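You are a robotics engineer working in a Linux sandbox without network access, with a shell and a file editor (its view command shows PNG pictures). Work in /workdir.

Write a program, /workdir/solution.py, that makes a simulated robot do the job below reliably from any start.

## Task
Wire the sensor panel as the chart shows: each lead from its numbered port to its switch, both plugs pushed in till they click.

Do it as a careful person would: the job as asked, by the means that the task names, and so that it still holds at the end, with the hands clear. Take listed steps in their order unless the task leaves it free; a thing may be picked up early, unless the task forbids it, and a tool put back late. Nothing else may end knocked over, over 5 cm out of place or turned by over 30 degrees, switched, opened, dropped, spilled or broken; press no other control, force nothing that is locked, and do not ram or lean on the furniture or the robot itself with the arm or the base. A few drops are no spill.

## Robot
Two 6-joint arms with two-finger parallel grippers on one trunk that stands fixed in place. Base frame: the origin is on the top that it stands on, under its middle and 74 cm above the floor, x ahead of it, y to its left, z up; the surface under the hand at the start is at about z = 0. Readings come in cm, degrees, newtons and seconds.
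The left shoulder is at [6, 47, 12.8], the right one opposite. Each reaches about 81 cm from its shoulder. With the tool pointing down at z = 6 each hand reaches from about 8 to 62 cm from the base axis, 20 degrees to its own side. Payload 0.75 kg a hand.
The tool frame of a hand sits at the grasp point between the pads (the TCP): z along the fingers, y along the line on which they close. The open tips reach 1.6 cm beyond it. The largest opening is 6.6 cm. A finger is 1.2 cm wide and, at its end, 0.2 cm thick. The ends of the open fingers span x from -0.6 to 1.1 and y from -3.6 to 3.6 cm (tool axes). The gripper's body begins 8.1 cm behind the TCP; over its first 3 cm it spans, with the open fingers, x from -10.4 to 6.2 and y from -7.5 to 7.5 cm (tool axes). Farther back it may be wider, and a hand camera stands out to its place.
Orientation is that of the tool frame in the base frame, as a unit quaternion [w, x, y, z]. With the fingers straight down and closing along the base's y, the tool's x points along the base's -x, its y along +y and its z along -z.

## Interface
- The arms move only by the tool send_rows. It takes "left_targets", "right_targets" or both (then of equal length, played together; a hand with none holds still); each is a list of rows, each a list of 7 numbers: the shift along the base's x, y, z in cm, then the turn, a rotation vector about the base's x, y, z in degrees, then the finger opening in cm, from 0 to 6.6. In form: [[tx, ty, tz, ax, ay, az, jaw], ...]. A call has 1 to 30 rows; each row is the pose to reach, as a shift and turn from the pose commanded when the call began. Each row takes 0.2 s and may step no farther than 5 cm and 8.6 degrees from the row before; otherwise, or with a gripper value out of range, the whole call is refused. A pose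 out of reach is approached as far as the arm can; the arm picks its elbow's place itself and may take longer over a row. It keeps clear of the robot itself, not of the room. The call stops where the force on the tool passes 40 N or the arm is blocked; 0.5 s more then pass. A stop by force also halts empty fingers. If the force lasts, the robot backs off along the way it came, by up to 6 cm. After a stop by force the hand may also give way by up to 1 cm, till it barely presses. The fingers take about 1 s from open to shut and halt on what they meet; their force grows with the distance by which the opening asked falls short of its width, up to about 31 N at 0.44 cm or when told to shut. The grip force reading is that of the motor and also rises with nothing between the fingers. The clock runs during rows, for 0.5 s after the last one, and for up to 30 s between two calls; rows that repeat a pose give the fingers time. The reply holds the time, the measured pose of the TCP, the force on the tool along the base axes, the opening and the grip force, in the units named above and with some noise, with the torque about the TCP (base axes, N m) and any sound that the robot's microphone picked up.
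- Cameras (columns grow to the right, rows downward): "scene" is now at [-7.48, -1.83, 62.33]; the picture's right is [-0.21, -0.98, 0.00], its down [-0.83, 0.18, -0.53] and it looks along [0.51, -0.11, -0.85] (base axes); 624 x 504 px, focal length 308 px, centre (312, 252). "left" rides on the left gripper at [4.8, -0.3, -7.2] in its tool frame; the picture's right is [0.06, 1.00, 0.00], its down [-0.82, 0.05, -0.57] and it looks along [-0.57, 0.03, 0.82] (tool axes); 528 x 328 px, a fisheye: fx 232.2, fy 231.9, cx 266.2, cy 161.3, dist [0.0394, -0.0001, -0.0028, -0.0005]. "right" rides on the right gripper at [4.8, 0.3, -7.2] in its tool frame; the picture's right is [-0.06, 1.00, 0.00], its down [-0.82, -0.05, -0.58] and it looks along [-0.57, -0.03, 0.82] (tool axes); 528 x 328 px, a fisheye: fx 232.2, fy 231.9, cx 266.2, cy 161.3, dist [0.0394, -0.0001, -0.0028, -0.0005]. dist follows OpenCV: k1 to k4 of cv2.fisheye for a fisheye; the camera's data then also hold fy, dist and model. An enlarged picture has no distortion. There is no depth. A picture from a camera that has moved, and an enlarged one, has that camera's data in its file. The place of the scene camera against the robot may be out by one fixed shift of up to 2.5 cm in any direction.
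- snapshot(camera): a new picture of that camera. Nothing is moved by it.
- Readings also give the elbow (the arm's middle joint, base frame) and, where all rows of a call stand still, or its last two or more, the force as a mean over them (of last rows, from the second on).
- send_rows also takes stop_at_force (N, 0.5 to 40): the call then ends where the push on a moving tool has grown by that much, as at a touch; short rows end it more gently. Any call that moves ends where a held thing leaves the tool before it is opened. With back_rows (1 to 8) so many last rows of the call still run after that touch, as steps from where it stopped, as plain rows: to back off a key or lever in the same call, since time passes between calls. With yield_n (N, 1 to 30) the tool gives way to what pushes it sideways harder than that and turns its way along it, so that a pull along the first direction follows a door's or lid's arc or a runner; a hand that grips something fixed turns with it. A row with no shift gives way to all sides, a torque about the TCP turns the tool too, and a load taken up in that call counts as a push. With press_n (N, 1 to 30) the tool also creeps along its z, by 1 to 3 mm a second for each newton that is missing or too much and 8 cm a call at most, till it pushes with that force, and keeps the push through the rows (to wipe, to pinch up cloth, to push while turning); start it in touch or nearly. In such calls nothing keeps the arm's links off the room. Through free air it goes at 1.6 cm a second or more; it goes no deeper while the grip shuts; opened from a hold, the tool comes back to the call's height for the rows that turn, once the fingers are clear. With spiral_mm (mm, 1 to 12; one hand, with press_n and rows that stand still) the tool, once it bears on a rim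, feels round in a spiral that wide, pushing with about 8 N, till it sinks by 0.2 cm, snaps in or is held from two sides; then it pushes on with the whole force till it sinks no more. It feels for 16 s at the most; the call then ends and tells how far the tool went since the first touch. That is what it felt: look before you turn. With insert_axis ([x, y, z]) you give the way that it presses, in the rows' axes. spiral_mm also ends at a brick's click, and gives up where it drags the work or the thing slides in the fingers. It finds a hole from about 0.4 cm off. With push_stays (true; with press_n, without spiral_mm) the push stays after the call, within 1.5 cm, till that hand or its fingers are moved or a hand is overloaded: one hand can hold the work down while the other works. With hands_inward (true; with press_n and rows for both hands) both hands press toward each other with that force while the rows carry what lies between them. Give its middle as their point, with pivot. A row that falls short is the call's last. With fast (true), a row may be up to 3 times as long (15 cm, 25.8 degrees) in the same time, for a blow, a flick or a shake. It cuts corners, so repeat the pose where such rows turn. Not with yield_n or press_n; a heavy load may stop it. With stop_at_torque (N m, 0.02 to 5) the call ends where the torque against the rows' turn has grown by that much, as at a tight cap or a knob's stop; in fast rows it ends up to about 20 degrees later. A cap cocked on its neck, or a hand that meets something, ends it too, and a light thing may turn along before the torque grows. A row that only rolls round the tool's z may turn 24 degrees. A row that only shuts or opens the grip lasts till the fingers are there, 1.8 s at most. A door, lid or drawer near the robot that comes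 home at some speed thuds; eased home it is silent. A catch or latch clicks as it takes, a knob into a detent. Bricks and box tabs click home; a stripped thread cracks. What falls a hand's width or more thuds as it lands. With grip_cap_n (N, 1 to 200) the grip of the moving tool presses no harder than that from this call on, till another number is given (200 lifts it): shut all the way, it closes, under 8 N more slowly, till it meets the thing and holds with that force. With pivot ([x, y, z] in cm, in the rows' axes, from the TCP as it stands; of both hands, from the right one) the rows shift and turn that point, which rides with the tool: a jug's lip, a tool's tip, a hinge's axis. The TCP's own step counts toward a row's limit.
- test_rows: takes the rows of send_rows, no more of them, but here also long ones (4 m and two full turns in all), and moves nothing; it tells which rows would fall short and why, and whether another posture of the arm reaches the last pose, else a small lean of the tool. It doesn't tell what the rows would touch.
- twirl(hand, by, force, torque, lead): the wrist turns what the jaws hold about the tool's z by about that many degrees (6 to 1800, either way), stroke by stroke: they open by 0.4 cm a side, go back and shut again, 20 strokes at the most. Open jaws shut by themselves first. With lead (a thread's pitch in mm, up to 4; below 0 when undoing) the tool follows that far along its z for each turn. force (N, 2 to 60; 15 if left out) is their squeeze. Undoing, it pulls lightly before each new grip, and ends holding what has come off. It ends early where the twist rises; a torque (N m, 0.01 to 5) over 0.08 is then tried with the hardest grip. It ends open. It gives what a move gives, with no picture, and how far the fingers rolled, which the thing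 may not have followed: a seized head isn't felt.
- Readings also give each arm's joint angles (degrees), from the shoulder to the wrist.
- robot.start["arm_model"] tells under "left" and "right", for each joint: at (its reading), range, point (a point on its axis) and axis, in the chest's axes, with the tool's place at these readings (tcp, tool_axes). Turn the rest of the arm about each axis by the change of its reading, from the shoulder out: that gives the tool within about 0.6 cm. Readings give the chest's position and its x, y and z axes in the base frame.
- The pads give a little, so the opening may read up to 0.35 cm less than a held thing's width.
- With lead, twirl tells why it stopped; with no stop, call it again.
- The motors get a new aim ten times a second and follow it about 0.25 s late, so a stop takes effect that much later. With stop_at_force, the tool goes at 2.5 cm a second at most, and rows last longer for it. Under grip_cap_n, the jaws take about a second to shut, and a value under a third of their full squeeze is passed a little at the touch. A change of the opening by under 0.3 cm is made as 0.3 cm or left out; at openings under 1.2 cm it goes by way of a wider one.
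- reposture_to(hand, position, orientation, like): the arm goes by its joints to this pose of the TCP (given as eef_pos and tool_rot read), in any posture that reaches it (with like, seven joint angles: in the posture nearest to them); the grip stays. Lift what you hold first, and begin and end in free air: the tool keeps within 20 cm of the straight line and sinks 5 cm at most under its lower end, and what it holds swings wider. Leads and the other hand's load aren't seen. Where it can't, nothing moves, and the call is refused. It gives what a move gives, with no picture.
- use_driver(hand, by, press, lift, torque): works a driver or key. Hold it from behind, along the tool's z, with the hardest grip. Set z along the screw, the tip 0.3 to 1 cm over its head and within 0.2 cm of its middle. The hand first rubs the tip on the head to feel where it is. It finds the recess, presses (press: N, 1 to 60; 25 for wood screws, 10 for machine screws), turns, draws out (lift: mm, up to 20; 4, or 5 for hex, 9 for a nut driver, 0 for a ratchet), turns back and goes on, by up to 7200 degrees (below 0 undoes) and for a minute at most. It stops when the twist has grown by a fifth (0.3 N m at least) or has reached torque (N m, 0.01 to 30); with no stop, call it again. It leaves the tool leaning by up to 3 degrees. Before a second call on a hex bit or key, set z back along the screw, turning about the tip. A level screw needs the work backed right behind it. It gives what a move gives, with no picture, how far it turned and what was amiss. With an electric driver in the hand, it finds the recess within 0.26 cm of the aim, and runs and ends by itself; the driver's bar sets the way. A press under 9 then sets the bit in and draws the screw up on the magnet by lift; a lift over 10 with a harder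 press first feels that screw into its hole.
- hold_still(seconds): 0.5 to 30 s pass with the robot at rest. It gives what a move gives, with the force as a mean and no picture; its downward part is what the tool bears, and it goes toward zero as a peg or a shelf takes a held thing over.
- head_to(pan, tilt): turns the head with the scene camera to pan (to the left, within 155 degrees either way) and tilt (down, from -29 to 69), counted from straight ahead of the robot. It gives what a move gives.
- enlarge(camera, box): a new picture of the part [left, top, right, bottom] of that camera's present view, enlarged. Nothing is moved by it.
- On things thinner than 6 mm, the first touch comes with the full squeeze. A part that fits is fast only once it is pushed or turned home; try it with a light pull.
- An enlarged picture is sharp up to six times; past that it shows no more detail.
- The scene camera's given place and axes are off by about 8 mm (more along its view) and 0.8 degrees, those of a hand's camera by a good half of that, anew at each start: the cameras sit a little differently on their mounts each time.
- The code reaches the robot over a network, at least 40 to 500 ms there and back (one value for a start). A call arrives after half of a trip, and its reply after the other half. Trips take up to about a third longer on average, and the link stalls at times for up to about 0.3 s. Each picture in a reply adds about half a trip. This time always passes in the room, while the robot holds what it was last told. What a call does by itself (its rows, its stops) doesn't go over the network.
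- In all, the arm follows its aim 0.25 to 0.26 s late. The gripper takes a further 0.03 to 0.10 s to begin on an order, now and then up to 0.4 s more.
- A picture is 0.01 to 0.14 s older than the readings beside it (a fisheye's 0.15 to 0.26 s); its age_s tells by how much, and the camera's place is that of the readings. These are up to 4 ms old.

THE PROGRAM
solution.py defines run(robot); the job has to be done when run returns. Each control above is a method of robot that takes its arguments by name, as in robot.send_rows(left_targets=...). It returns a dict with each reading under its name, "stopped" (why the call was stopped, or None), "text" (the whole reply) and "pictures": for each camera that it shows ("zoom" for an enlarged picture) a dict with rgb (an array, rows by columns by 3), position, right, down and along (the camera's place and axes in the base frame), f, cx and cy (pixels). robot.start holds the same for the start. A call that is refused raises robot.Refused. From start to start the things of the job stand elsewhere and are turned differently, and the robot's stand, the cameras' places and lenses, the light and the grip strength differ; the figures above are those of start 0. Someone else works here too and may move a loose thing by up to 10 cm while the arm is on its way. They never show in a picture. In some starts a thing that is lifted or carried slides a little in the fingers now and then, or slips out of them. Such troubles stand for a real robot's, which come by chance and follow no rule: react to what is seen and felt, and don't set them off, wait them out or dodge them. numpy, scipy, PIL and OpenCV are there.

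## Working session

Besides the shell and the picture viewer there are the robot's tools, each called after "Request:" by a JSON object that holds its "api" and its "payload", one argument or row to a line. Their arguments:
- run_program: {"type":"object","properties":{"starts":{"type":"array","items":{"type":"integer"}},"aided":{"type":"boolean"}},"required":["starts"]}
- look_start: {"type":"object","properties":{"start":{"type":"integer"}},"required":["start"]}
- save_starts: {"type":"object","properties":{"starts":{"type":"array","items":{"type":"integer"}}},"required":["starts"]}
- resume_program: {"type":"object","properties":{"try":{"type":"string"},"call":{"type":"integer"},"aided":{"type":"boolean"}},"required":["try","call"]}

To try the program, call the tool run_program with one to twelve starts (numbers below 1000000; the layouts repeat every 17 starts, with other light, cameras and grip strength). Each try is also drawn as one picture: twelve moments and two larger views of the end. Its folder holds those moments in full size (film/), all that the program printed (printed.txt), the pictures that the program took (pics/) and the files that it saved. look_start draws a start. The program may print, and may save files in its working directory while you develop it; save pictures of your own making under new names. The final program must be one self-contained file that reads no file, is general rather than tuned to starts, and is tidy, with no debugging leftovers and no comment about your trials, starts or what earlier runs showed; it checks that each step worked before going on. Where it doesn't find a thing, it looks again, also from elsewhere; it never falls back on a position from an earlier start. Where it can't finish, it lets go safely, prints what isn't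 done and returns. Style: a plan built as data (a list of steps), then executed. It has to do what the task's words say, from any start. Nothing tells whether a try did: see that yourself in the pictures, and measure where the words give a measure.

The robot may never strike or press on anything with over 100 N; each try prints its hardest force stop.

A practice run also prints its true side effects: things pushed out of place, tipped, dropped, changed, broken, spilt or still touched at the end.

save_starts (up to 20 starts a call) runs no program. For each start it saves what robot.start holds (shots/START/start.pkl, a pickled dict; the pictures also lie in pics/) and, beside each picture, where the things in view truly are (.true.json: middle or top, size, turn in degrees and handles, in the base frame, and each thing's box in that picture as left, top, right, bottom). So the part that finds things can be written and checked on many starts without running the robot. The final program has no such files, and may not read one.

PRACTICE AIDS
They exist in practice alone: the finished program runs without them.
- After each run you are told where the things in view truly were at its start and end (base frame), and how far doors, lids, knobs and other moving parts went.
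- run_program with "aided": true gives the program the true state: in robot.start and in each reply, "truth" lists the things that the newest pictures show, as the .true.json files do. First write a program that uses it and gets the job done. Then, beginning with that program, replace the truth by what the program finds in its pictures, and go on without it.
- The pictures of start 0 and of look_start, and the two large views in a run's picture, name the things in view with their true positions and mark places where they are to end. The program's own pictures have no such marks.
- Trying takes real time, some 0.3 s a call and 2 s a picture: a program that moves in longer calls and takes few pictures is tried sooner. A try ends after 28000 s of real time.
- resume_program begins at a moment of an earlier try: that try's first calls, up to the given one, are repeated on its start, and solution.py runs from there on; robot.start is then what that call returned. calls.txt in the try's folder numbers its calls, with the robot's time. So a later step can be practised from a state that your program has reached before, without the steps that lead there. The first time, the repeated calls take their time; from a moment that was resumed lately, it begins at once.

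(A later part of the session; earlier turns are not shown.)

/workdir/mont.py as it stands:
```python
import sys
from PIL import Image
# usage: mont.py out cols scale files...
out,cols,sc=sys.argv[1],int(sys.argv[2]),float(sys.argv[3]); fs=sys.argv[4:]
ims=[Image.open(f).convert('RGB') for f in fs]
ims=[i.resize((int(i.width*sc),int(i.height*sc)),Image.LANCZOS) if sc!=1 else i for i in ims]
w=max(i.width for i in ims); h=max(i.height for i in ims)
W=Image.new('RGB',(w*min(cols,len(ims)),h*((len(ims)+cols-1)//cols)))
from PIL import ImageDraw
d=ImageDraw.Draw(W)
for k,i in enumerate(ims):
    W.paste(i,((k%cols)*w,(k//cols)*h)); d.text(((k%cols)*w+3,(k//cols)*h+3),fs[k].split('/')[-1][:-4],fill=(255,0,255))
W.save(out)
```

```bash
cd /workdir; cat src/e_grasp.py; cat src/hooks.py
```

```text
# ---------------------------------------------------------------- choosing poses

LEAN, TRAVEL_HEIGHT, HANG_HEIGHT, BITE = 28, 12.0, 53.0, 0.85
CORD, LEAD_SPAN, HANGING = 0.35, 44.0, 16.0  # A lead's radius, its reach, and how much of it hangs from a socket.
SPRING = 6.0  # How far a bent cord may push its plug on when that is let go.
DETOUR, FAIR = 9.0, 6.5  # Costs: of passing a lead to the other hand, and of the worst grasp that is tried without a tug.


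@dataclass
class Grasp:
    """A way to take a plug or a cord: the tool is turned from its heading by skew, leans along it and rolls about it."""
    hand: Hand
    skew: float
    lean: float
    roll: float
    plug: Plug = None
    radius: float = RADIUS
    cost: float = 0.0

    def opening(self, play=1.3):
        skew = np.radians(abs(self.skew))
        return 2 * self.radius / np.cos(skew) + 1.3 * np.tan(skew) + play

    def pose(self, plug, along=GRIP):
        """The pose at which the pads close on the plug with the fingertips down on the top."""
        R = tool(heading_of(plug.axis) + self.skew, self.lean + np.clip(pitch_of(plug.axis), -28, 10), self.roll)
        lowest = (box_corners([-0.52, -0.85, 1.6], [0.5, 0.85, 1.6]) @ R[2]).min()
        return plug.at(along) - R @ [0.3, 0, (lowest + BITE) / R[2, 2]], R


def awkwardness(skew, lean, roll):
    return (skew / 16) ** 2 + ((lean - LEAN) / 10) ** 2 + (roll / 9) ** 2


WAYS = sorted([*product((0, -10, 10, -20, 20, -32, 32, -45, 45), (LEAN, 22, 35, 12, 42, 0), (0, -8, 8, -15, 15)),
               *product((-20, 20, -32, 32), (35, 42), (-22, 22)), *product((0, -20, 20), (-12, -24), (0,))], key=lambda way: awkwardness(*way))


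def lifted(panel, p, height):
    """A place at this height over p, drawn back if the panel is close."""
    return np.r_[p[:2], height] - np.clip(9 - panel.gap(p), 0, 3) * panel.normal


def approach(panel, p, R, distance):
    """A place on the way down to a grasp; close to the panel the hand comes aslant."""
    return p + distance * unit(UP - R[2, 1] * R[:, 1]) - np.clip(4.5 - panel.gap(p), 0, max(distance - 1.8, 0)) * panel.normal


def grasp_room(panel, p, R, opening):
    """The least room that the gripper has at a grasp and on its way down to it."""
    stages = [(0, opening)] + [(1.8, opening), (2.8, max(opening, 4.0))] * int(panel.gap(p) < 7)
    return min(panel.clearance(gripper_points(approach(panel, p, R, distance), R, jaw)) for distance, jaw in stages)


def pose_cost(panel, side, p, R, opening, shift=0.0):
    """What speaks against working at this pose; infinite where the arm can't get there or the gripper has no room."""
    q = inverse(side, p, R)
    behind_mast = p[0] < 13 and p[1] * np.sign(SHOULDERS[side][1]) < -7
    if leeway(q) < 1 or behind_mast:
        return np.inf
    above = inverse(side, lifted(panel, p - shift, TRAVEL_HEIGHT) + shift, R)
    room = grasp_room(panel, p - shift, R, opening)
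    if leeway(above) < -3 or abs(above[5] - q[5]) > 90 or room < 0.5:
        return np.inf
    return 3 * max(2.2 - room, 0) ** 2 + (max(8 - leeway(q), 0) / 5) ** 2


def grasps(panel, hand, plug, shift=0.0, radius=RADIUS):
    """The grasps of a lying plug or piece of cord by this hand, the least awkward first."""
    found = []
    for way in WAYS:
        found.sort(key=lambda grasp: grasp.cost)
        while found and found[0].cost <= awkwardness(*way):
            yield found.pop(0)
        grasp = Grasp(hand, *way, plug, radius)
        grasp.cost = awkwardness(*way) + pose_cost(panel, hand.side, *grasp.pose(plug), grasp.opening(), shift)
        if grasp.cost < np.inf:
            found.append(grasp)
    yield from sorted(found, key=lambda grasp: grasp.cost)


def square_cost(panel, hand, plug):
    """What speaks against taking a plug squarely, even if it comes to lie a little turned."""
    return sum(pose_cost(panel, hand.side, *Grasp(hand, skew, LEAN, 0).pose(plug), 3.0) for skew in (0, -15, 15))


def grasp_cost(panel, hand, plug):
    """What speaks against taking a plug that may come to lie about here, by the best of a few grasps."""
    ways = [Grasp(hand, *way) for way in WAYS[:30:3]]
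    costs = sorted(awkwardness(way.skew, way.lean, way.roll) + pose_cost(panel, hand.side, *way.pose(plug), 3.0) for way in ways)
    return np.minimum(costs[:4], 15).mean() + max(26 - length((plug.origin - SHOULDERS[hand.side])[:2]), 0)


def pose_for(held, target, roll=0.0):
    """The tool's pose that brings a held plug to the target."""
    R = tool(heading_of(target.axis), LEAN)
    R = turn(roll * target.axis) @ aligning(R @ held.axis, target.axis) @ R
    return target.origin - R @ held.origin, R


def usual_hold(grasp, along=GRIP):
    """How a plug lies in the hand once the pads have closed on it and squared it."""
    plug = Plug(np.zeros(3), level(0))
    p, R = Grasp(grasp.hand, 0, grasp.lean, grasp.roll).pose(plug, along)
    return Plug(-p @ R, plug.axis @ R)


def well_held(held):
    """Whether a plug sits in the fingers so that it can be pushed, and the socket seen past it."""
    grip = held.at((0.3 - held.origin[0]) / min(held.axis[0], -0.1))
    return 17 < pitch_of(held.axis) < 39 and abs(held.axis[1]) < 0.15 and grip[2] < 1.6 and -2.3 < (grip - held.origin) @ held.axis < -0.2


def best_entry(panel, hand, socket, held=None):
    """Cost and roll of the best way for this hand to push a plug into a socket."""
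    held = held or usual_hold(Grasp(hand, 0, LEAN, 0))
    ways = []
    for roll in (0, -8, 8, -16, 16, -24, 24):
        p, R = pose_for(held, panel.seated(socket), roll)
        room = panel.clearance(gripper_points(p, R, 2.0))
        reach = min(leeway(inverse(hand.side, p + step, R)) for step in (0 * UP, (TRAVEL_HEIGHT - p[2]) * UP - 7 * panel.normal))
        cost = (roll / 10) ** 2 + (max(10 - reach, 0) / 4) ** 2 + 3 * max(1 - room, 0) ** 2
        ways.append((cost if reach > 1 and room > 0.3 else np.inf, roll))
    return min(ways)


def crowding(litter, plug):
    """What speaks against taking or laying a plug here, for the other leads that lie close."""
    points = plug.at(np.array([-3.0, -2, -1, 0, 1]))[:, :2]
    distance = np.linalg.norm(points[:, None] - litter, axis=-1).min(1, initial=9)
    return float(np.sum([0.4, 1, 1, 1, 0.4] * np.clip(2.4 - distance, 0, None) ** 2) / 2)


def best_hold(view, colour, plug, grasp):
    """The place along the plug and the opening at which the fingers keep best clear of other leads."""
    others = view.other_colours(colour)
    forward_, left = level(heading_of(plug.axis) + grasp.skew), level(heading_of(plug.axis) + grasp.skew + 90)
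    ways = []
    for along, play in product((GRIP, GRIP + 0.5, GRIP - 0.5), (1.3, 0.7)):
        reach = grasp.opening(play) / 2 + 0.4
        a, b = np.meshgrid(np.linspace(-1, 0.7, 10), np.r_[np.arange(0.75, reach, 0.1), -np.arange(0.75, reach, 0.1)])
        points = plug.at(along) + a[..., None] * forward_ + b[..., None] * left - 0.3 * UP
        covered = sample(others, view.pixel(points)).sum() * 0.019
        ways.append((covered + 0.08 * abs(along - GRIP) + 0.06 * (play < 1), along, grasp.opening(play)))
    note("   hold", np.array(min(ways)))
    return min(ways)[1:]


def cheapest(ways, work_out):
    """Of ways given as (cost, *details), the best as (cost, result); work_out(*details) gives a further cost and the result."""
    best = np.inf, None
    for cost, *details in sorted(ways, key=lambda way: way[0]):
        if cost >= best[0]:
            break
        further, result = work_out(*details)
        if cost + further < best[0]:
            best = cost + further, result
    return best


def in_the_way(litter, start, goal):
    """Whether fingers that go along the top from start to goal would meet any of these points."""
    way, points = (goal - start)[:2], litter - start[:2]
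    return bool(np.any(np.linalg.norm(points - np.outer(np.clip(points @ way / (way @ way + 1e-9), 0, 1), way), axis=1) < 1.3))


def lying(middle, heading):
    """A plug that lies level with its middle over this place."""
    return Plug(np.r_[middle[:2], RADIUS] - GRIP * level(heading), level(heading))


def trace(points, start):
    """How far along a cord each of its points lies from the given place; it may be hidden for a short way."""
    apart = cdist(points, points)
    part = connected_components(apart < 1.3)[1]
    steps = np.where(apart < 1.3, apart, np.where((apart < 6) & (part[:, None] != part), 1.5 * apart, 0))
    return dijkstra(steps, indices=np.argmin(np.linalg.norm(points - start[:2], axis=1)))


def cord_at(points, arc, place):
    """The piece of a traced cord at a place along it, as a plug that points on along the cord; None where it is hidden."""
    behind, here, ahead = (points[np.abs(arc - place - k) < 0.8] for k in (-1.5, 0, 1.5))
    if any(len(part) < 2 or length(np.ptp(part, axis=0)) > 3 for part in (behind, here, ahead)):
        return None
    return lying(here.mean(0), heading_of(ahead.mean(0) - behind.mean(0)))


def cord_points(view, colour, allowed):
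    """Where a colour covers the top, specks aside, as points on a grid."""
    labels = ndimage.label(view.mask(colour, 0.09), np.ones((3, 3)))[0]
    points = view.hit(np.argwhere((labels > 0) & (np.bincount(labels.ravel())[labels] > 15))[:, ::-1], 0.4 * UP)
    return np.unique(np.round(points[allowed(points), :2] / 0.4), axis=0) * 0.4


def find_cord(view, colour, piece, reach):
    """A piece of cord, shifted sideways to where a hand's camera sees it."""
    mask = view.mask(colour) & (view.hsv[..., 2] > 0.25 * (colour in WOODY))
    points = view.hit(np.argwhere(depth_in(mask) > 0.1 * view.scale(piece.at(GRIP)))[:, ::-1], RADIUS * UP) - piece.at(GRIP)
    left = across(piece.axis)[0]
    aside = points[np.abs(points @ piece.axis) < 1] @ left
    if not np.any(np.abs(aside) < reach):
        raise Trouble(f"the {colour} cord isn't where it was")
    nearest = aside[np.argmin(np.abs(aside))]
    return Plug(piece.origin + aside[np.abs(aside - nearest) < 1].mean() * left, piece.axis)

# dev hooks
np.set_printoptions(precision=2, suppress=True, linewidth=250)
STATE = dict(n=0, t=0, truth=None)
def note(*a):
    with open('log.txt', 'a') as f: print(f"[{STATE['n']}]", *[round(float(x), 2) if isinstance(x, (float, np.floating)) else x for x in a], file=f)
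class Spy:
    def __init__(s, robot): s.r = robot; s.start = robot.start; s.Refused = robot.Refused
    def __getattr__(s, k):
        f = getattr(s.r, k)
        def call(**kw):
            r = f(**kw); STATE['n'] += 1; STATE['t'] = r.get('t', STATE['t']); STATE['truth'] = r.get('truth') or STATE['truth']
            ex = [l for l in r['text'].split('\n') if 'joints allow' not in l and not l.startswith(('left_', 'right_', 't:', 'chest', 'head ', 'stops so far', 'every row'))]
            if k in ('send_rows', 'test_rows') and ex: note('   **', ex)
            return r
        return call
_run = run
def run(robot):
    import traceback
    try: _run(Spy(robot))
    except Exception: note(traceback.format_exc()); raise
    finally: note('end t', STATE['t'])
```

```bash
cd /workdir; cat src/c_vision.py
```

```text
# ---------------------------------------------------------------- pictures

HUES = {"orange": (10, 37), "yellow": (40, 70), "green": (101, 157), "blue": (189, 245), "purple": (249, 305)}
WOOD, WOODY = np.array([188.0, 161.0, 130.0]), ("orange", "yellow")


def tinted_as(colour, hue):
    return (hue > HUES[colour][0]) & (hue < HUES[colour][1])


class View:
    """A distortion-free picture with its camera."""

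    def __init__(self, picture, shift=0.0, gains=1.0):
        self.rgb = (picture["rgb"] * gains).astype(np.float32)
        self.f = float(picture["f"])
        self.centre = np.array([picture["cx"], picture["cy"]], float) - 0.5
        self.position = np.array(picture["position"], float) + shift
        axes = np.array([picture["right"], picture["down"], picture["along"]], float).T
        self.axes = Rotation.from_matrix(axes).as_matrix()
        self.size = np.array(self.rgb.shape[1::-1])
        self.smooth = cv2.GaussianBlur(self.rgb, (0, 0), 0.8)
        self.hsv = cv2.cvtColor(self.smooth / 255, cv2.COLOR_RGB2HSV)

    def pixel(self, points):
        local = (np.asarray(points) - self.position) @ self.axes
        return self.centre + self.f * local[..., :2] / np.maximum(local[..., 2:], 0.1)

    def ray(self, uv):
        n = (np.asarray(uv, float) - self.centre) / self.f
        return unit(np.concatenate([n, np.ones_like(n[..., :1])], -1) @ self.axes.T)

    def hit(self, uv, point, normal=UP):
        """Where the rays of these pixels meet a plane."""
        ray = self.ray(uv)
        return self.position + ray * (((point - self.position) @ normal) / (ray @ normal))[..., None]

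    def scale(self, points):
        """Pixels to the cm at these points."""
        return self.f / ((np.asarray(points) - self.position) @ self.axes[:, 2])

    def inside(self, uv, margin=2):
        return np.all((uv > margin) & (uv < self.size - 1 - margin), -1)

    def wood(self):
        hue, saturation, value = np.moveaxis(self.hsv, -1, 0)
        return (np.abs(hue - 34) < 11) & (saturation > 0.12) & (saturation < 0.5) & (value > 0.3)

    def gains(self):
        """The factors for red, green and blue that take out the camera's colour cast, told by the wooden top."""
        gains = WOOD / np.median(np.vstack([WOOD, self.smooth[self.wood()]]), 0)
        return gains / gains.mean()

    def mask(self, colour, leniency=0.0):
        """Where a lead's colour is, with the paler gleams that it encloses; leniency takes in other bright, pale parts."""
        hue, saturation, value = np.moveaxis(self.hsv, -1, 0)
        tinted, least = tinted_as(colour, hue) & (value > 0.13), 0.3
        if colour in WOODY:
            least = np.clip(np.median(np.r_[0.35, saturation[self.wood()]]) + 0.22, 0.47, 0.58) - 0.018 * np.clip(hue - 49, 0, 9)
        strong, cm = tinted & (saturation > least), self.f / self.position[2]
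        enclosed = depth_in(depth_in(~strong) < 0.5 * cm) >= 0.5 * cm
        bright = tinted & (value > cv2.blur(value, (int(3 * cm),) * 2))
        return strong | (bright & (saturation > least - np.where(enclosed, 0.18, leniency)))

    def other_colours(self, colour):
        return np.any([self.mask(other) for other in HUES if other != colour], 0).astype(np.float32)


def sample(image, uv):
    """The image at an array of sub-pixel places."""
    flat = np.asarray(uv, np.float32).reshape(-1, 2)
    grid = np.concatenate([flat, np.zeros((-len(flat) % 512, 2), np.float32)]).reshape(-1, 512, 2)
    out = cv2.remap(image, grid, None, cv2.INTER_LINEAR, borderMode=cv2.BORDER_REPLICATE)
    return out.reshape((-1,) + image.shape[2:])[:len(flat)].reshape(uv.shape[:-1] + image.shape[2:])


def disc(diameter):
    return cv2.getStructuringElement(cv2.MORPH_ELLIPSE, (int(diameter) | 1,) * 2)


def depth_in(mask):
    return cv2.distanceTransform(mask.astype(np.uint8), cv2.DIST_L2, 5)


def distance_field(mask):
    """A function from pixels to their signed distance from the mask's border."""
    field = np.where(mask, 0.5 - depth_in(mask), depth_in(~mask) - 0.5).astype(np.float32)
    field = cv2.GaussianBlur(np.clip(field, -999, 999), (0, 0), 0.8)
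    return lambda uv: ndimage.map_coordinates(field, uv.T[::-1], order=1, mode="nearest")


def find_edges(view, points, tangents, reach):
    """For each model point: its pixel, the normal there, and the offset and strength of the strongest edge along it."""
    uv = view.pixel(points)
    along = unit(view.pixel(points + 0.01 * tangents) - uv)
    normal = along[:, ::-1] * [1, -1]
    t = np.arange(-reach, reach + 0.01, 0.5)
    line = uv[:, None] + t[:, None] * normal[:, None]
    profile = sum(sample(view.smooth, line + k * along[:, None]) for k in (-1, 0, 1)) / 3
    slope = np.linalg.norm(profile[:, 2:] - profile[:, :-2], axis=-1)
    best = np.clip(np.argmax(slope * np.exp(-0.5 * (t[1:-1] / reach) ** 2), 1), 1, slope.shape[1] - 2)
    a, b, c = (slope[np.arange(len(uv)), best + k] for k in (-1, 0, 1))
    return uv, normal, t[best + 1] + 0.5 * np.clip(0.5 * (a - c) / np.minimum(a - 2 * b + c, -1e-6), -1, 1), b


def fit_edges(view, model, x, reaches, contrast, spread=np.inf):
    """Change x till the points of model(x) lie on edges of the picture; gives x and how well they do, from 0 to 1."""
    prior = np.ones(len(x)) / np.square(spread)
    for reach in reaches:
        uv, normal, miss, strength = find_edges(view, *model(x), reach)
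        weight = np.clip(strength / contrast, 0, 1) * view.inside(uv)
        J = np.stack([np.sum((view.pixel(model(x + k)[0]) - uv) * normal, 1) / 1e-4 for k in 1e-4 * np.eye(len(x))], 1)
        step = np.zeros(len(x))
        for _ in range(5):
            w = weight / (1 + ((miss - J @ step) / max(reach / 6, 0.5)) ** 2)
            step = np.linalg.solve(J.T @ (w[:, None] * J) + np.diag(prior + 1), J.T @ (w * miss) - prior * x)
        x, miss = x + step, miss - J @ step
    return x, float(np.mean(weight / (1 + (miss / 0.6) ** 2)))


def fit_fingers(view, p, R, width):
    """The shift of a hand's camera, in tool axes, that puts the fingers where the picture shows them."""
    a, b, c = np.array([[0.8, 0, 1.6], [-0.22, 0, 1.6], [-0.59, 0, -0.4]])
    edge = np.r_[np.linspace(a, b, 10)[1:-1], np.linspace(b, c, 15)[1:]]
    along = np.r_[[unit(b - a)] * 8, [unit(c - b)] * 14]
    points = np.r_[edge + [0, width / 2, 0], edge - [0, width / 2, 0]]
    grey = view.smooth.max(-1)
    dark, light = np.percentile(grey, [4, 70])
    distance = distance_field(grey < dark + 0.45 * (light - dark))

    def model(x):
        return p + (points - x) @ R.T, np.r_[along, along] @ R.T

    shift = np.zeros(3)
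    for pixels in (20, 5, 1):
        shift = least_squares(lambda x: np.r_[distance(view.pixel(model(x)[0])), x], shift, loss="cauchy", f_scale=pixels).x
    return fit_edges(view, model, shift, (3, 2), 8)


# ---------------------------------------------------------------- plugs

# Along a plug, from the joint of its coloured body and its metal collar.
RADIUS, BODY, CONE, COLLAR, TIP, GRIP = 0.7, 2.43, 0.965, 1.12, 2.22, -1.3
OUTLINE = 999


@dataclass
class Plug:
    origin: np.ndarray
    axis: np.ndarray
    score: float = 0.0

    def at(self, s):
        return self.origin + np.multiply.outer(s, self.axis)


def plug_edges(held):
    """Rows of (bounds the colour, place along the axis, radius, angle from the camera's side)."""
    span = np.linspace
    near, far = span(-60, 60, 13), np.r_[span(95, 122, 5), span(-122, -95, 5)]
    side = np.r_[span(-2.35, -2.05, 4), span(-0.25, -0.1, 2)] if held else span(-2.35, -0.15, 12)
    t = span(0.35, 0.9, 6)
    cone = -BODY - t * CONE, 0.508 - 0.178 * t
    parts = [(1, side, RADIUS, OUTLINE), (1, side, RADIUS, -OUTLINE), (1, *cone, OUTLINE), (1, *cone, -OUTLINE),
             (1, 0, 0.687, span(-70, 70, 21)), (1, 0.068 - BODY, RADIUS, far),
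             (1, -BODY - CONE, 0.33, np.r_[span(100, 118, 3), span(-118, -100, 3)]),
             (0, 0.068 - BODY, RADIUS, near), (0, -BODY, 0.665, near), (0, -BODY, 0.508, near),
             (0, -BODY - CONE, 0.33, near[::2]), (0, 0.994, 0.74, near), (0, 2.1, 0.383, span(-55, 55, 9))]
    return np.vstack([np.column_stack(np.broadcast_arrays(*part)) for part in parts])


def plug_points(camera, plug, edges):
    """The model's edge points and their tangents, as seen from the camera."""
    _, s, radius, angle = edges.T
    toward = camera - plug.origin
    toward = toward - (toward @ plug.axis) * plug.axis
    limb = np.abs(angle) == OUTLINE
    a = np.where(limb, np.sign(angle) * np.arccos(np.minimum(radius / length(toward), 1)), np.radians(angle))
    out = np.outer(np.cos(a), unit(toward)) + np.outer(np.sin(a), np.cross(plug.axis, unit(toward)))
    return plug.at(s) + radius[:, None] * out, np.where(limb[:, None], plug.axis, np.cross(plug.axis, out))


def fit_plug(view, colour, guess, held=False):
    """A plug's pose from a close view: first by its colour's border, then by all its edges."""
    edges = plug_edges(held)
    border = edges[:, 0] > 0
    mask, saturation = view.mask(colour), view.hsv[..., 1]
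    if colour in WOODY and mask.any():
        mask &= saturation > 0.8 * np.median(saturation[mask])
    distance = distance_field(mask)
    left, above = across(guess.axis)

    def pose(x, score=0.0):
        return Plug(guess.origin + x[:3], unit(guess.axis + x[3] * left + x[4] * above), score)

    def model(x):
        return plug_points(view.position, pose(x), edges)

    def off_border(x):
        uv = view.pixel(model(x)[0][border])
        return np.r_[distance(uv) * view.inside(uv), x[4] / np.radians(10), 0.3 * x[:3]]

    def refined(x, reaches):
        return fit_edges(view, model, x, reaches, np.where(border, 8, 4))

    coarse = np.zeros(5)
    for cm in (0.3, 0.08, 0):
        coarse = least_squares(off_border, coarse, loss="cauchy", f_scale=max(cm * view.scale(guess.origin), 1),
                               x_scale=[1, 1, 1, 0.3, 0.3], max_nfev=25).x
    fits = [refined(coarse + [0, 0, 0, 0, tilt], (3, 2, 2)) for tilt in np.radians([0, -2, 2, -4, 4])]
    fits += [refined(start, (10, 6, 3, 2, 2)) for start in (coarse, np.zeros(5))]
    x, score = max(fits, key=lambda fit: fit[1])
    if score < 0.6:
        ray = unit(guess.origin - view.position)
        fits += [refined(x + np.r_[depth * ray, 0, tilt], (5, 3, 2, 2)) for depth in (-0.3, -0.15, 0, 0.15, 0.3) for tilt in np.radians([-3, -1, 1, 3])]
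    return pose(*max(fits, key=lambda fit: fit[1]))


def crossed(view, colour, plug, back):
    """Whether another lead lies across a plug, between its tip and a place along it, or along one of its flanks."""
    others, (left, above) = view.other_colours(colour), across(plug.axis)
    top, body = (plug.at(np.arange(*ends, 0.1)) + 0.35 * above for ends in ((back, TIP - 0.1), (-BODY, 0.9)))
    over, *beside = (sample(others, view.pixel(line)).sum() for line in (top, body + 0.45 * left, body - 0.45 * left))
    note("   crossed", over, beside) if over + sum(beside) else None
    return over > 2.5 or max(beside) > 6


def lying_plugs(view, colour, allowed, height=RADIUS):
    """Plugs of a colour that lie level where allowed(points) holds, best first."""
    mask = view.mask(colour)
    thick = depth_in(mask)
    v, u = np.nonzero(thick > 1)
    seeds = view.hit(np.c_[u, v], height * UP)
    seeds = seeds[(thick[v, u] > 0.36 * view.scale(seeds)) & (view.scale(seeds) > 0) & allowed(seeds)]
    if not len(seeds):
        return []
    seeds = seeds[np.unique(np.round(seeds[:, :2] / 0.3), axis=0, return_index=True)[1]]
    seeds = seeds[::len(seeds) // 400 + 1]
    paint = cv2.GaussianBlur(mask.astype(np.float32), (0, 0), 0.6)
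    metal = np.clip((0.45 - view.hsv[..., 1]) / 0.3, 0, 1).astype(np.float32) * (1 - paint)
    # Probes: along the axis, beside it, toward the camera, weight of colour, weight of metal.
    probes = np.array([(s, side, 0, 1, 0) for s in (-2.3, -1.8, -1.3, -0.8, -0.3) for side in (-0.48, 0, 0.48)]
                      + [(s, side, 0, -1, 0) for s in (-3.2, -2.2, -1.2, -0.2) for side in (-0.98, 0.98)]
                      + [(s, 0, 0, 1, 0) for s in (-2.8, -3.2, -3.7, -4.2)]
                      + [(s, side, 0.6, -1.5, 0.7) for s in (0.25, 0.8) for side in (-0.4, 0, 0.4)]
                      + [(1.6, 0, 0.35, -2, 0.5), (-0.2, 0, 0.7, 2, 0)])

    def score(middles, headings):
        axis = level(headings)
        side = unit(np.cross(axis, view.position - middles))
        points = (middles[:, None] + (probes[:, :1] - GRIP) * axis[:, None] + probes[:, 1:2] * side[:, None]
                  + probes[:, 2:3] * np.cross(side, axis)[:, None])
        uv = view.pixel(points)
        total = sample(paint, uv) @ probes[:, 3] + sample(metal, uv) @ probes[:, 4]
        return total / np.maximum(probes[:, 3:], 0).sum() * view.inside(uv[:, 7])

    headings = np.arange(-180, 180, 15.0)
    scores = score(np.repeat(seeds, len(headings), 0), np.tile(headings, len(seeds))).reshape(len(seeds), -1)
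    steps = np.array(list(product((-1, 0, 1), repeat=3)))
    plugs = []
    while len(plugs) < 4 and scores.max() > 0.3:
        i, j = np.unravel_index(np.argmax(scores), scores.shape)
        middle, heading = seeds[i], headings[j]
        for size in (0.2, 0.15, 0.1, 0.05):
            middles, turned = middle + steps * [size, size, 0], heading + 35 * size * steps[:, 2]
            near = score(middles, turned)
            best = near > near.max() - 0.01
            middle, heading = middles[best].mean(0), turned[best].mean()
        plugs.append(Plug(middle - GRIP * level(heading), level(heading), float(near.max())))
        scores[np.linalg.norm(seeds - seeds[i], axis=1) < 2.2] = 0
    return sorted(plugs, key=lambda plug: -plug.score)


# ---------------------------------------------------------------- sockets

RING, HOLE, SOCKET_HEIGHT = 0.9365, 0.44, 5.0


def find_holes(view, point):
    """Dark round holes about as far away as the point, placed by their apparent size."""
    scale = view.scale(point)
    grey = view.smooth.max(-1)
    around = cv2.morphologyEx(grey, cv2.MORPH_CLOSE, disc(1.3 * scale))
    holes = []
    for share in (0.55, 0.4, 0.7):
        dark = (grey < share * around).astype(np.uint8)
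        for contour in cv2.findContours(dark, cv2.RETR_EXTERNAL, cv2.CHAIN_APPROX_NONE)[0]:
            if len(contour) < 10:
                continue
            centre, sides, _ = cv2.fitEllipse(contour)
            small, large = sorted(sides)
            if (0.5 < large / (2 * HOLE * scale) < 1.5 and small > 0.4 * large
                    and abs(cv2.contourArea(contour) / (np.pi * small * large / 4) - 1) < 0.08
                    and all(length(centre - view.pixel(other)) > large / 2 for other in holes)):
                holes.append(view.position + view.ray(centre) * view.f * 2 * HOLE / large)
    return np.reshape(holes, (-1, 3))


def ringed(view, centres, normal):
    """Whether a grey ring lies round each of these places on the panel's face."""
    left, above = across(normal)
    a = np.radians(np.arange(0, 360, 20))[:, None]
    uv = view.pixel(centres[:, None] + 0.7 * (np.cos(a) * left + np.sin(a) * above))
    colours = sample(view.smooth, uv)
    hole = sample(view.smooth, view.pixel(centres)).max(-1)[:, None]
    pale = (colours.min(-1) > 0.55 * colours.max(-1)) & (colours.max(-1) > 1.3 * hole)
    return pale.mean(1) > 0.75


def fit_ring(view, centre, normal, tilt_spread, arc=(0, 360)):
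    """Centre and normal of a socket from the edges of its ring and its hole, and how well they fit."""
    left, above = across(normal)
    outer, inner = np.arange(*arc, 5.0), np.arange(*arc, 10.0)
    a = np.radians(np.r_[outer, inner])[:, None]
    radius = np.repeat([RING, HOLE], [len(outer), len(inner)])[:, None]

    def facing(x):
        return unit(normal + x[3] * left + x[4] * above)

    def model(x):
        u, v = across(facing(x))
        return centre + x[:3] + radius * (np.cos(a) * u + np.sin(a) * v), np.cos(a) * v - np.sin(a) * u

    reaches = [max(cm * view.scale(centre), 2.5) for cm in (0.2, 0.12, 0.06, 0)]
    x, score = fit_edges(view, model, np.zeros(5), reaches, 4, [1, 1, 1, *np.radians([tilt_spread] * 2)])
    return centre + x[:3], facing(x), score


def vacant(view, colour, home):
    """Whether the socket's hole shows, or no coloured body, where a plug should sit."""
    centre, paint = home.at(COLLAR), cv2.dilate(view.mask(colour).astype(np.float32), disc(0.5 * view.scale(home.origin)))
    holes = [hole for hole in view.hit(view.pixel(find_holes(view, centre)), centre, home.axis) if length(hole - centre) < 0.5]
    body = sample(paint, view.pixel(home.at(np.linspace(-0.4, -BODY, 8))))
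    return body.mean() < 0.35 or any(ringed(view, hole[None], home.axis) for hole in holes)


def find_sockets(views, near):
    """The row of sockets from left to right, the view that shows each, and the way into them."""
    found = []
    for view in views:
        centres = view.hit(view.pixel(find_holes(view, near)), SOCKET_HEIGHT * UP)
        if len(centres):
            found += [(c, view) for c in centres[ringed(view, centres, level(0))]]
    points = np.reshape([c for c, _ in found], (-1, 3))
    rows = [np.abs((points - a) @ across(unit(b - a))[0]) < 0.4
            for a, b in product(points, points) if b[1] - a[1] > 15]
    if not rows:
        raise Trouble("no row of sockets in view")
    row = max(rows, key=np.sum)
    sockets = []
    for centre, view in sorted((f for f, ok in zip(found, row) if ok), key=lambda f: -f[0][1]):
        whole = view.inside(view.pixel(centre + box_corners([0, -3, 0], [0, 3, 4]))).all()
        if whole and not (sockets and length(centre - sockets[-1][0]) < 1.5):
            sockets.append((centre, view))
    slope = np.polyfit(points[row, 1], points[row, 0], 1)[0]
    return sockets, unit([1, -slope, 0])


# ---------------------------------------------------------------- reading

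GLARE = 4  # The bright chart's red is cut off in a picture, which raises its warm hues.


def glyph(patch, framed=False):
    """The print on a plain patch, cut to its bounds, at a few slants; compared by dot product."""
    ink = np.linalg.norm(patch - np.median(patch, (0, 1)), axis=-1)
    ink = np.clip(ink / np.percentile(ink, 97), 0, 1).astype(np.float32)
    labels = ndimage.label(ink > 0.55)[0]
    rows, columns = ink.shape
    middle = np.intersect1d(labels[int(0.4 * rows):int(0.6 * rows)], labels[:, int(0.1 * columns):int(0.9 * columns)])
    rim = np.r_[0, labels[:, 0], labels[:, -1], np.union1d(labels[:2], labels[-2:]) * framed]
    v, u = np.nonzero(np.isin(labels, np.setdiff1d(middle, rim)))
    if len(v) < 10:
        raise Trouble("a label can't be read")
    forms = []
    for slant in (-0.12, -0.06, 0, 0.06, 0.12):
        upright = u - slant * v
        x, y = np.meshgrid(np.linspace(upright.min(), upright.max(), 64), np.linspace(v.min(), v.max(), 24))
        form = cv2.GaussianBlur(sample(ink, np.stack([x + slant * y, y], -1)), (0, 0), 1.2).ravel()
        forms.append(unit(form - form.mean()))
    return np.array(forms)


def socket_label(view, centre, normal):
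    """Whether a socket is a port of the yellow hub, and the print above it."""
    left = across(normal)[0]

    def patch(half_width):
        u, v = np.meshgrid(np.arange(half_width, -half_width, -0.04), np.arange(3.8, 1.05, -0.04))
        return view.pixel(centre + u[..., None] * left + v[..., None] * UP)

    port = sample(view.mask("yellow").astype(np.float32), patch(1.4)).mean() > 0.5
    return port, glyph(sample(view.rgb, patch(1.4 if port else 2.7)), framed=not port)


def sockets_in(view, near, normal, labels):
    """The sockets in a close view as (centre, normal, index of its label or None)."""
    found = []
    for hole in find_holes(view, near):
        fits = [fit_ring(view, start, normal, 5) for start in (hole, view.hit(view.pixel(hole), near, normal))]
        centre, facing, score = max(fits, key=lambda fit: fit[2])
        if score > 0.45 and abs(centre[2] - SOCKET_HEIGHT) < 2.5:
            try:
                port, forms = socket_label(view, centre, normal)
                likeness = [(forms @ label.T).max() * (kind == port) for kind, label in labels]
            except Trouble:
                likeness = [0]
            note("   socket", centre - near, int(np.argmax(likeness)), float(max(likeness)))
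            found.append((centre, facing, np.argmax(likeness) if max(likeness) > 0.9 else None))
    return found


def plates(view, mask, scale, least_width, most_width):
    """Printed rectangles in a mask from top to bottom, each as (middle pixel, glyph)."""
    out = []
    whole = cv2.morphologyEx(mask.astype(np.uint8), cv2.MORPH_CLOSE, np.ones((1, int(0.8 * scale) | 1)))
    for contour in cv2.findContours(whole, cv2.RETR_LIST, cv2.CHAIN_APPROX_SIMPLE)[0]:
        if not 8 < cv2.contourArea(contour) / scale ** 2 < 150:
            continue
        filled = cv2.drawContours(np.zeros(mask.shape, np.uint8), [contour], 0, 1, -1)
        v, u = np.nonzero(cv2.morphologyEx(filled, cv2.MORPH_OPEN, np.ones((int(2.6 * scale) | 1, 3))))
        if not len(v) or mask[v, u].mean() < 0.5:
            continue
        corners = np.array([(u[k], v[k]) for k in (np.argmin(u + v), np.argmax(u - v), np.argmax(u + v), np.argmin(u - v))], np.float32)
        if not least_width < length(corners[1] - corners[0]) / scale < most_width or np.ptp(v) > 7.5 * scale:
            continue
        frame = np.float32([[-1, -1], [120, -1], [120, 60], [-1, 60]])
        patch = cv2.warpPerspective(view.rgb, cv2.getPerspectiveTransform(corners, frame), (120, 60))
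        out.append((corners.mean(0), patch))
    return sorted(out, key=lambda plate: plate[0][1])


def read_chart(view, near):
    """The chart's rows as (colour, port's glyph, switch's glyph)."""
    scale, whiteness = view.scale(near), view.smooth.min(-1)
    paper = np.median(view.smooth[whiteness >= np.percentile(whiteness, 88)], 0)
    hue, saturation, grey = np.moveaxis(cv2.cvtColor(view.smooth / paper, cv2.COLOR_RGB2HSV), -1, 0)
    masks = {colour: (tinted_as(colour, hue - GLARE) & (saturation > 0.25)).astype(np.float32) for colour in HUES}
    dark = (grey < 0.62 * cv2.morphologyEx(grey, cv2.MORPH_CLOSE, np.ones((int(7 * scale), 1)))) & (saturation < 0.5)
    ports, switches = plates(view, masks["yellow"] > 0, scale, 3, 8), plates(view, dark, scale, 7, 14)
    rows = []
    for colour, mask in masks.items():
        band = cv2.dilate(mask, np.ones((int(2.4 * scale) | 1, 1)))
        lines = [(sample(band, np.linspace(a[0], b[0], 40)[7:30]).mean(), a[1], b[1])
                 for a, b in product(ports, switches) if b[0][0] - a[0][0] > 15 * scale]
        share, port, switch = max(lines, key=lambda line: line[0], default=(0, None, None))
        if share > 0.7:
            rows.append((colour, glyph(port), glyph(switch)))
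    if not rows or len(rows) < len(ports):
        raise Trouble("the chart can't be read")
    return rows


def match_labels(printed, labels):
    """For each printed glyph the key of the label that looks like it."""
    keys = list(labels)
    if len(keys) < len(printed):
        raise Trouble("not all sockets were found")
    likeness = np.array([[(forms @ labels[key].T).max() for key in keys] for forms in printed])
    rows, columns = linear_sum_assignment(-likeness)
    note('likeness', np.sort(likeness, 1)[:, -2:].ravel())
    by_elimination = int(len(keys) == len(printed) > 1)
    if np.sort(likeness[rows, columns])[by_elimination] < 0.5:
        raise Trouble("the chart's labels don't match the panel's")
    return [keys[c] for c in columns]
```

```bash
cd /workdir; cat sm.sh lg.sh; ./sm.sh 043 | cut -c1-200 | head -90
```

```text
#!/bin/bash
# one-line summaries: sm.sh RUNPREFIX
for d in /workdir/runs/$1*; do echo "--- $(basename $d) picks $(grep -c '\] pick' $d/log.txt) tugs $(grep -c '\] tug' $d/log.txt) lays $(grep -c '\] lay' $d/log.txt) $(grep -o 'end t.*' $d/log.txt)"
grep -E '!!|heard: [^s]|Traceback|seat .*\{[0-9]' $d/log.txt | cut -c1-${w:-150}; done
#!/bin/bash
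# compact log: lg.sh RUN [from] [to] ; full=1 for all
f=$(ls -d /workdir/runs/$1*)/log.txt
if [ -n "$full" ]; then pat='joints allow a turn about the tool.s z of: [^h]*$'; else pat='joints allow a turn about the tool.s z of: [^h]*$|   place|hold |  down|False$|  held|  ring|likeness|heard: snap|   seen|calibrate'; fi
awk -F'[][]' -v a=${2:-0} -v b=${3:-99999} '$2>=a && $2<=b' $f | grep -Ev "$pat" | cut -c1-${w:-170}
--- 043_start63 picks 13 tugs 3 lays 0 end t 802.5
[206]    ** ['heard: thud']
[320] !! another lead lies across the blue plug
[362] !! the right arm fell short
[408] !! the blue plug isn't where it was
--- 043_start64 picks 16 tugs 4 lays 1 end t 1008.0
[275] !! another lead lies across the purple plug
[356] !! another lead lies across the blue plug
[363]   seat 1:-0.16(-0.01) 2:0.01(-0.00) 3:-0.05(0.02) 5:-0.04(0.00) 7:-0.05(0.00) 9:0.17(-0.01) {9}
[390]   seat 1:-0.02(0.13) 2:0.01(-0.00) 3:-0.05(0.02) 5:-0.04(0.00) 7:-0.05(0.00) 9:0.18(-0.00) {9}
[447] !! another lead came up with the blue plug
[492] !! the blue plug isn't where it was
[505] !! another lead lies across the blue plug
--- 043_start65 picks 12 tugs 2 lays 0 end t 814.4
[135] !! the fingers missed the purple cord
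[162] !! stopped in row 1 (right hand): the force on the tool passed its limit at 40 N (the readings are from after the stop); the commanded pose is n
[182] !! another lead came up with the purple plug
[239]   seat 3:-0.05(0.03) 7:0.18(0.25) 9:-0.05(0.00) {7}
[281]   seat 3:-0.04(0.03) 5:-0.04(0.00) 7:0.17(0.24) 9:-0.09(-0.04) {7}
[328]   seat 1:-0.08(0.00) 3:-0.07(0.01) 5:-0.05(-0.01) 7:0.17(0.24) 9:-0.15(-0.10) {7}
[372]   seat 1:-0.07(0.01) 2:-0.09(0.00) 3:-0.06(0.01) 5:-0.05(-0.01) 7:0.18(0.25) 9:-0.13(-0.08) {7}
[413]   seat 1:-0.08(-0.01) 2:-0.09(0.00) 3:-0.07(0.01) 5:-0.05(-0.01) 7:0.18(0.26) 8:-0.06(0.00) 9:-0.09(-0.03) {7}
[454]   seat 1:-0.08(-0.01) 2:-0.09(-0.00) 3:-0.07(0.00) 5:-0.05(-0.00) 6:-0.07(0.00) 7:0.18(0.25) 8:-0.05(0.01) 9:-0.10(-0.05) {7}
[502]   seat 0:-0.03(0.00) 1:-0.06(0.01) 2:-0.07(0.03) 3:-0.04(0.03) 5:-0.03(0.01) 6:-0.08(-0.01) 7:0.17(0.24) 8:-0.03(0.03) 9:-0.09(-0.03) {7}
[542]   seat 0:-0.05(-0.02) 1:-0.07(0.01) 2:-0.07(0.03) 3:-0.04(0.03) 4:-0.02(0.00) 5:-0.03(0.01) 6:-0.08(-0.00) 7:0.18(0.25) 8:-0.04(0.03) 9:-0.07(-0
[548]   seat 0:-0.05(-0.02) 1:-0.07(0.01) 2:-0.07(0.03) 3:-0.05(0.02) 4:-0.02(-0.00) 5:-0.04(0.01) 6:-0.08(-0.00) 7:0.17(0.25) 8:-0.04(0.02) 9:-0.08(-
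[559]    ** ['heard: pop']
--- 043_start66 picks 12 tugs 3 lays 0 end t 794.9
[187] !! another lead lies across the purple plug
[353] !! another lead lies across the blue plug
--- 043_start67 picks 10 tugs 2 lays 0 end t 714.2
--- 043_start68 picks 12 tugs 3 lays 0 end t 821.6
[326] !! another lead lies across the blue plug
[488] !! another lead lies across the yellow plug
--- 043_start69 picks 11 tugs 1 lays 0 end t 849.0
[448] !! the pin or the socket can't be seen well
--- 043_start70 picks 19 tugs 4 lays 1 end t 1014.0
[270] !! the purple plug isn't where it was
[296] !! the fingers missed the purple cord
[315] !! the fingers didn't close on the purple plug alone
[531] !! another lead lies across the yellow plug
[543] !! another lead lies across the yellow plug
[588] !! another lead lies across the yellow plug
[600] !! another lead lies across the yellow plug
[612] !! another lead lies across the yellow plug
[671] !! another lead came up with the yellow plug
--- 043_start72 picks 23 tugs 3 lays 1 end t 1140.4
[60] !! the fingers missed the orange cord
[300] !! another lead lies across the purple plug
[313] !! another lead lies across the purple plug
[542] !! another lead lies across the blue plug
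[601] !! another lead came up with the blue plug
[633] !! another lead came up with the blue plug
[663] !! another lead came up with the blue plug
[693] !! another lead came up with the blue plug
[725] !! another lead came up with the blue plug
[755] !! another lead came up with the blue plug
[786] !! another lead came up with the blue plug
[816] !! another lead came up with the blue plug
[840] !! another lead came up with the blue plug
--- 043_start75 picks 13 tugs 3 lays 1 end t 1022.6
[60] !! the fingers missed the purple cord
[101] !! the fingers missed the purple cord
[324] !! another lead lies across the orange plug
[335] !! another lead lies across the orange plug
--- 043_start76 picks 11 tugs 1 lays 0 end t 904.2
[238] !! another lead lies across the blue plug
--- 043_start83 picks 14 tugs 4 lays 0 end t 985.1
[200] !! another lead lies across the purple plug
[417] !! another lead lies across the blue plug
[547] !! another lead lies across the yellow plug
[559] !! another lead lies across the yellow plug
```

```bash
cd /workdir; grep -nE "==|!!|pick|tug|lay|crossed|survey|insert" runs/043_start72/log.txt | cut -c1-260 | sed -n 1,140p
```

```text
1:[0] == calibrate 0
8:[15] == read_panel 0
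12:[20] == measure_panel 0
22:[30] == survey 0
24:[32] survey {'o': [(41, -20, -89, 0.99), (40, 25, 89, 0.98)], 'y': [(23, -13, -92, 0.99), (25, 33, 88, 0.98)], 'g': [(37, -33, -91, 0.97), (43, 12, 84, 0.96)], 'b': [(21, -21, -92, 0.99), (24, 24, 86, 0.97)], 'p': [(29, -26, -93, 0.97), (34, 19, 84, 0.95)]}
25:[32] == plug_in orange 1 0
27:[34] survey {'o': [(41, -20, -88, 0.99), (40, 25, 89, 0.97)], 'y': [(23, -13, -93, 1.0), (25, 33, 88, 0.98)], 'g': [(37, -33, -91, 0.97), (43, 12, 85, 0.96)], 'b': [(21, -21, -92, 0.99), (24, 24, 86, 0.97)], 'p': [(29, -26, -93, 0.97), (34, 19, 83, 0.95)]}
28:[45] tug orange [39.85 12.22  0.7 ] 82 left -20 35 -15 gap 4.4 to [16.55 20.77  2.78]
40:[60] !! the fingers missed the orange cord
41:[63] == plug_in orange 1 1
43:[65] survey {'o': [(40, -20, -90, 0.99), (40, 25, 90, 0.97)], 'y': [(23, -13, -91, 1.0), (25, 33, 86, 0.98)], 'g': [(37, -33, -94, 0.96), (43, 12, 82, 0.94)], 'b': [(21, -21, -92, 0.99), (24, 24, 86, 0.97)], 'p': [(29, -26, -93, 0.98), (34, 19, 84, 0.95)]}
44:[66] pick orange left -32 35 -15 7.3 gap 4.6
53:[78] lay [31.06 20.69  2.21] 75
54:[83] == plug_in orange 1 2
56:[86] survey {'o': [(32, 21, 83, 0.98), (42, -22, -65, 0.96)], 'y': [(23, -13, -91, 1.0), (25, 33, 87, 0.98)], 'g': [(39, -33, -87, 0.97), (43, 12, 75, 0.95)], 'b': [(21, -21, -93, 0.99), (24, 24, 86, 0.97)], 'p': [(26, -26, -98, 0.98), (33, 19, 85, 0.94)]}
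57:[87] pick orange left 0 28 0 0.6 gap 12.7
66:[98] insert orange 1 left 0
91:[126] == plug_in orange 2 0
93:[130] survey {'o': [(29, 0, -32, 0.98)], 'y': [(25, -13, -87, 0.99), (19, 32, 100, 0.99)], 'g': [(35, -32, -66, 0.97), (38, 10, 55, 0.94)], 'b': [(19, 24, 98, 0.99), (23, -22, -85, 0.99)], 'p': [(26, -28, -97, 0.98), (33, 17, 83, 0.84)]}
94:[131] pick orange left 0 28 0 2.5 gap 15.3
103:[142] insert orange 2 left 0
123:[163] == plug_in green 7 0
125:[167] survey {'y': [(25, -13, -87, 0.99), (19, 32, 100, 0.99)], 'g': [(35, -32, -66, 0.98), (38, 10, 55, 0.75)], 'b': [(19, 23, 97, 0.99), (23, -22, -85, 0.99)], 'p': [(26, -28, -97, 0.98), (33, 17, 83, 0.88)]}
126:[168] pick green right 0 28 0 0.0 gap 9.3
135:[179] insert green 7 right 0
160:[207] == plug_in green 3 0
162:[212] survey {'y': [(25, -13, -89, 0.99), (19, 32, 101, 0.99)], 'g': [(24, -6, 36, 0.98)], 'b': [(19, 24, 98, 0.99), (23, -22, -85, 0.88)], 'p': [(26, -28, -98, 0.98), (33, 17, 78, 0.89)]}
163:[213] pick green left -10 28 -8 5.8 gap 20.5
167:[219]    crossed 0.03 [np.float32(0.0), np.float32(0.0)]
173:[224] insert green 3 left 0
192:[244] == plug_in purple 9 0
194:[249] survey {'y': [(18, 35, 99, 0.99), (27, -10, -82, 0.98)], 'b': [(23, -22, -83, 0.99), (19, 24, 99, 0.98)], 'p': [(26, -28, -98, 0.98), (33, 17, 77, 0.89)]}
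195:[250] pick purple right 0 28 0 0.2 gap 18.6
204:[261] insert purple 9 right 0
232:[291] == plug_in purple 5 0
234:[296] survey {'y': [(18, 35, 102, 0.99), (27, -10, -73, 0.92)], 'b': [(23, -22, -83, 0.99), (19, 24, 98, 0.98)], 'p': [(30, -10, 31, 0.94)]}
235:[297] pick purple right 0 28 0 2.0 gap 13.7
237:[300]    crossed 4.8 [np.float32(0.0), np.float32(0.0)]
238:[300] !! another lead lies across the purple plug
239:[302] == plug_in purple 5 1
241:[306] survey {'y': [(18, 35, 102, 0.99), (27, -10, -73, 0.92)], 'b': [(23, -22, -83, 0.99), (19, 24, 98, 0.98)], 'p': [(30, -10, 31, 0.94)]}
242:[307] pick purple left -20 28 -15 6.3 gap 13.7
244:[310]    crossed 0.27 [np.float32(0.0), np.float32(0.0)]
247:[313]    crossed 5.71 [np.float32(0.0), np.float32(0.0)]
248:[313] !! another lead lies across the purple plug
249:[315] == plug_in purple 5 2
251:[319] survey {'y': [(18, 35, 102, 0.99), (27, -10, -72, 0.91)], 'b': [(23, -22, -83, 0.99), (19, 24, 98, 0.98)], 'p': [(30, -10, 31, 0.94)]}
252:[340] tug purple [ 19.73 -17.07   0.7 ] 51 right 0 22 0 gap 24.4 to [ 20.97 -29.04   2.63]
262:[356] == plug_in purple 5 3
263:[363] survey {'y': [(18, 35, 103, 0.99), (28, -10, -83, 0.94)], 'b': [(23, -22, -82, 1.0), (19, 24, 100, 0.99)], 'p': [(25, -16, 43, 0.99)]}
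264:[364] pick purple right 0 22 0 2.2 gap 19.4
273:[375] insert purple 5 right 0
302:[402] == plug_in yellow 0 0
304:[410] survey {'y': [(18, 35, 105, 0.99), (28, -10, -76, 0.93)], 'b': [(18, 25, 94, 0.98), (28, -20, -69, 0.86)]}
305:[411] pick yellow left 0 35 8 1.5 gap 26.5
314:[422] insert yellow 0 left 0
332:[443] == plug_in yellow 4 0
334:[449] survey {'y': [(29, 13, -37, 0.98)], 'b': [(17, 25, 96, 0.99), (29, -20, -69, 0.92)]}
335:[450] pick yellow left 0 28 0 0.2 gap 15.7
344:[461] insert yellow 4 left 0
373:[488] == plug_in blue 8 0
375:[494] survey {'b': [(17, 25, 96, 0.99), (29, -20, -69, 0.92)]}
376:[495] pick blue right 0 28 0 6.5 gap 15.5
385:[506] insert blue 8 right 0
407:[532] == plug_in blue 6 0
409:[538] survey {'b': [(30, -7, 107, 0.95)]}
410:[539] pick blue right 0 28 0 3.1 gap 14.6
412:[542]    crossed 6.04 [np.float32(2.0), np.float32(6.0)]
413:[542] !! another lead lies across the blue plug
414:[544] == plug_in blue 6 1
416:[549] survey {'b': [(30, -7, 107, 0.95)]}
417:[566] tug blue [ 31.24 -11.47   0.7 ] -75 right 0 28 0 gap 12.9 to [ 32.96 -14.85   2.64]
428:[583] == plug_in blue 6 2
430:[589] survey {'b': [(32, -9, 120, 0.9)]}
431:[590] pick blue right -10 28 0 11.4 gap 11.7
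440:[601]    crossed 2.88 [np.float32(0.0), np.float32(0.0)]
441:[601] !! another lead came up with the blue plug
442:[608] == plug_in blue 6 3
443:[615] survey {'b': [(31, -9, 109, 0.87)]}
444:[622] pick blue right 0 28 0 17.2 gap 12.7
453:[633]    crossed 12.94 [np.float32(0.0), np.float32(3.0)]
454:[633] !! another lead came up with the blue plug
455:[640] == plug_in blue 6 4
456:[645] survey {'b': [(31, -9, 101, 0.88)]}
457:[652] pick blue right 0 28 0 23.2 gap 12.9
466:[663]    crossed 11.19 [np.float32(0.0), np.float32(3.8085938)]
467:[663] !! another lead came up with the blue plug
468:[670] == plug_in blue 6 5
469:[675] survey {'b': [(31, -9, 106, 0.87)]}
470:[682] pick blue right 0 28 0 29.3 gap 12.9
479:[693]    crossed 12.69 [np.float32(0.0), np.float32(2.5839844)]
480:[693] !! another lead came up with the blue plug
481:[700] == plug_in blue 6 6
482:[707] survey {'b': [(32, -10, 113, 0.85)]}
483:[714] pick blue right 0 28 0 34.8 gap 12.5
492:[725]    crossed 11.03 [np.float32(0.0), np.float32(2.0625)]
493:[725] !! another lead came up with the blue plug
494:[732] == plug_in blue 6 7
495:[737] survey {'b': [(32, -10, 113, 0.83)]}
496:[744] pick blue right 0 28 0 41.3 gap 12.4
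505:[755]    crossed 13.0 [np.float32(0.0), np.float32(2.5253906)]
506:[755] !! another lead came up with the blue plug
507:[762] == survey 0
509:[769] survey {'b': [(32, -9, 99, 0.87)]}
510:[769] == plug_in blue 6 0
512:[774] survey {'b': [(32, -9, 99, 0.87)]}
513:[775] pick blue left 0 -24 0 32.4 gap 12.5
522:[786]    crossed 5.0 [np.float32(0.0), np.float32(0.0)]
523:[786] !! another lead came up with the blue plug
524:[793] == plug_in blue 6 1
526:[798] survey {'b': [(32, -9, 112, 0.94)]}
527:[805] pick blue right 0 22 0 41.1 gap 11.7
536:[816]    crossed 3.0 [np.float32(0.0), np.float32(0.0)]
537:[816] !! another lead came up with the blue plug
538:[823] == plug_in blue 6 2
540:[828] survey {'b': [(31, -9, 98, 0.86)]}
541:[829] pick blue left 0 -24 0 38.1 gap 12.9
550:[840]    crossed 5.09 [np.float32(4.0), np.float32(1.0)]
551:[840] !! another lead came up with the blue plug
552:[847] == plug_in blue 6 3
553:[854] survey {'b': [(33, -8, 106, 0.96)]}
554:[861] pick blue right 0 28 0 46.8 gap 11.4
563:[872]    crossed 1.0 [np.float32(0.0), np.float32(0.0)]
564:[872] insert blue 6 right 0
583:[892] == survey 0
585:[900] survey {}
```

```bash
cd /workdir; cat pics.py; ls runs/043_start72/pics | awk -F_ '$1>=536 && $1<=650' | grep png | tr '\n' ' '
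```

```text
import sys,glob,subprocess,json
import numpy as np
from PIL import Image
def folder(r): return (glob.glob(f'/workdir/runs/{r}') or glob.glob(f'/workdir/runs/{r}*'))[0]
def table(r):
    run=folder(r); calls=[int(l.split()[0]) for l in open(run+'/calls.txt') if 'enlarge' in l]
    return dict(zip(calls,sorted(glob.glob(run+'/pics/*_zoom.png'),key=lambda f:int(f.split('/')[-1].split('_')[0]))))
def picture(r,n):
    f=table(r)[n]; j=json.load(open(f[:-4]+'.json')); j['rgb']=np.array(Image.open(f).convert('RGB')); return j
if __name__=='__main__':
    import os,shutil
    if os.path.exists('/workdir/v/a.png'): os.remove('/workdir/v/a.png')
    T=table(sys.argv[1]); fs=[]
    for n in sys.argv[4:]: shutil.copy(T[max(k for k in T if k<=int(n))],f'/workdir/v/{n}.png'); fs.append(f'/workdir/v/{n}.png')
    subprocess.run(['python3','/workdir/mont.py','/workdir/v/a.png',sys.argv[2],sys.argv[3]]+fs)
    for f in fs: os.remove(f)
536_zoom.png 537_zoom.png 538_zoom.png 539_zoom.png 540_zoom.png 544_zoom.png 547_zoom.png 553_zoom.png 561_zoom.png 563_zoom.png 565_zoom.png 567_zoom.png 570_zoom.png 582_zoom.png 583_zoom.png 584_zoom.png 585_zoom.png 586_zoom.png 590_zoom.png 593_zoom.png 594_zoom.png 595_zoom.png 596_zoom.png 597_zoom.png 618_zoom.png 620_zoom.png 634_zoom.png 635_zoom.png 636_zoom.png 637_zoom.png 638_zoom.png 642_zoom.png 645_zoom.png 
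```

```bash
cd /workdir; python3 pics.py 043_start72 3 0.7 535 542 586 596 601 611 628 633 663
```

```text
(no output)
```

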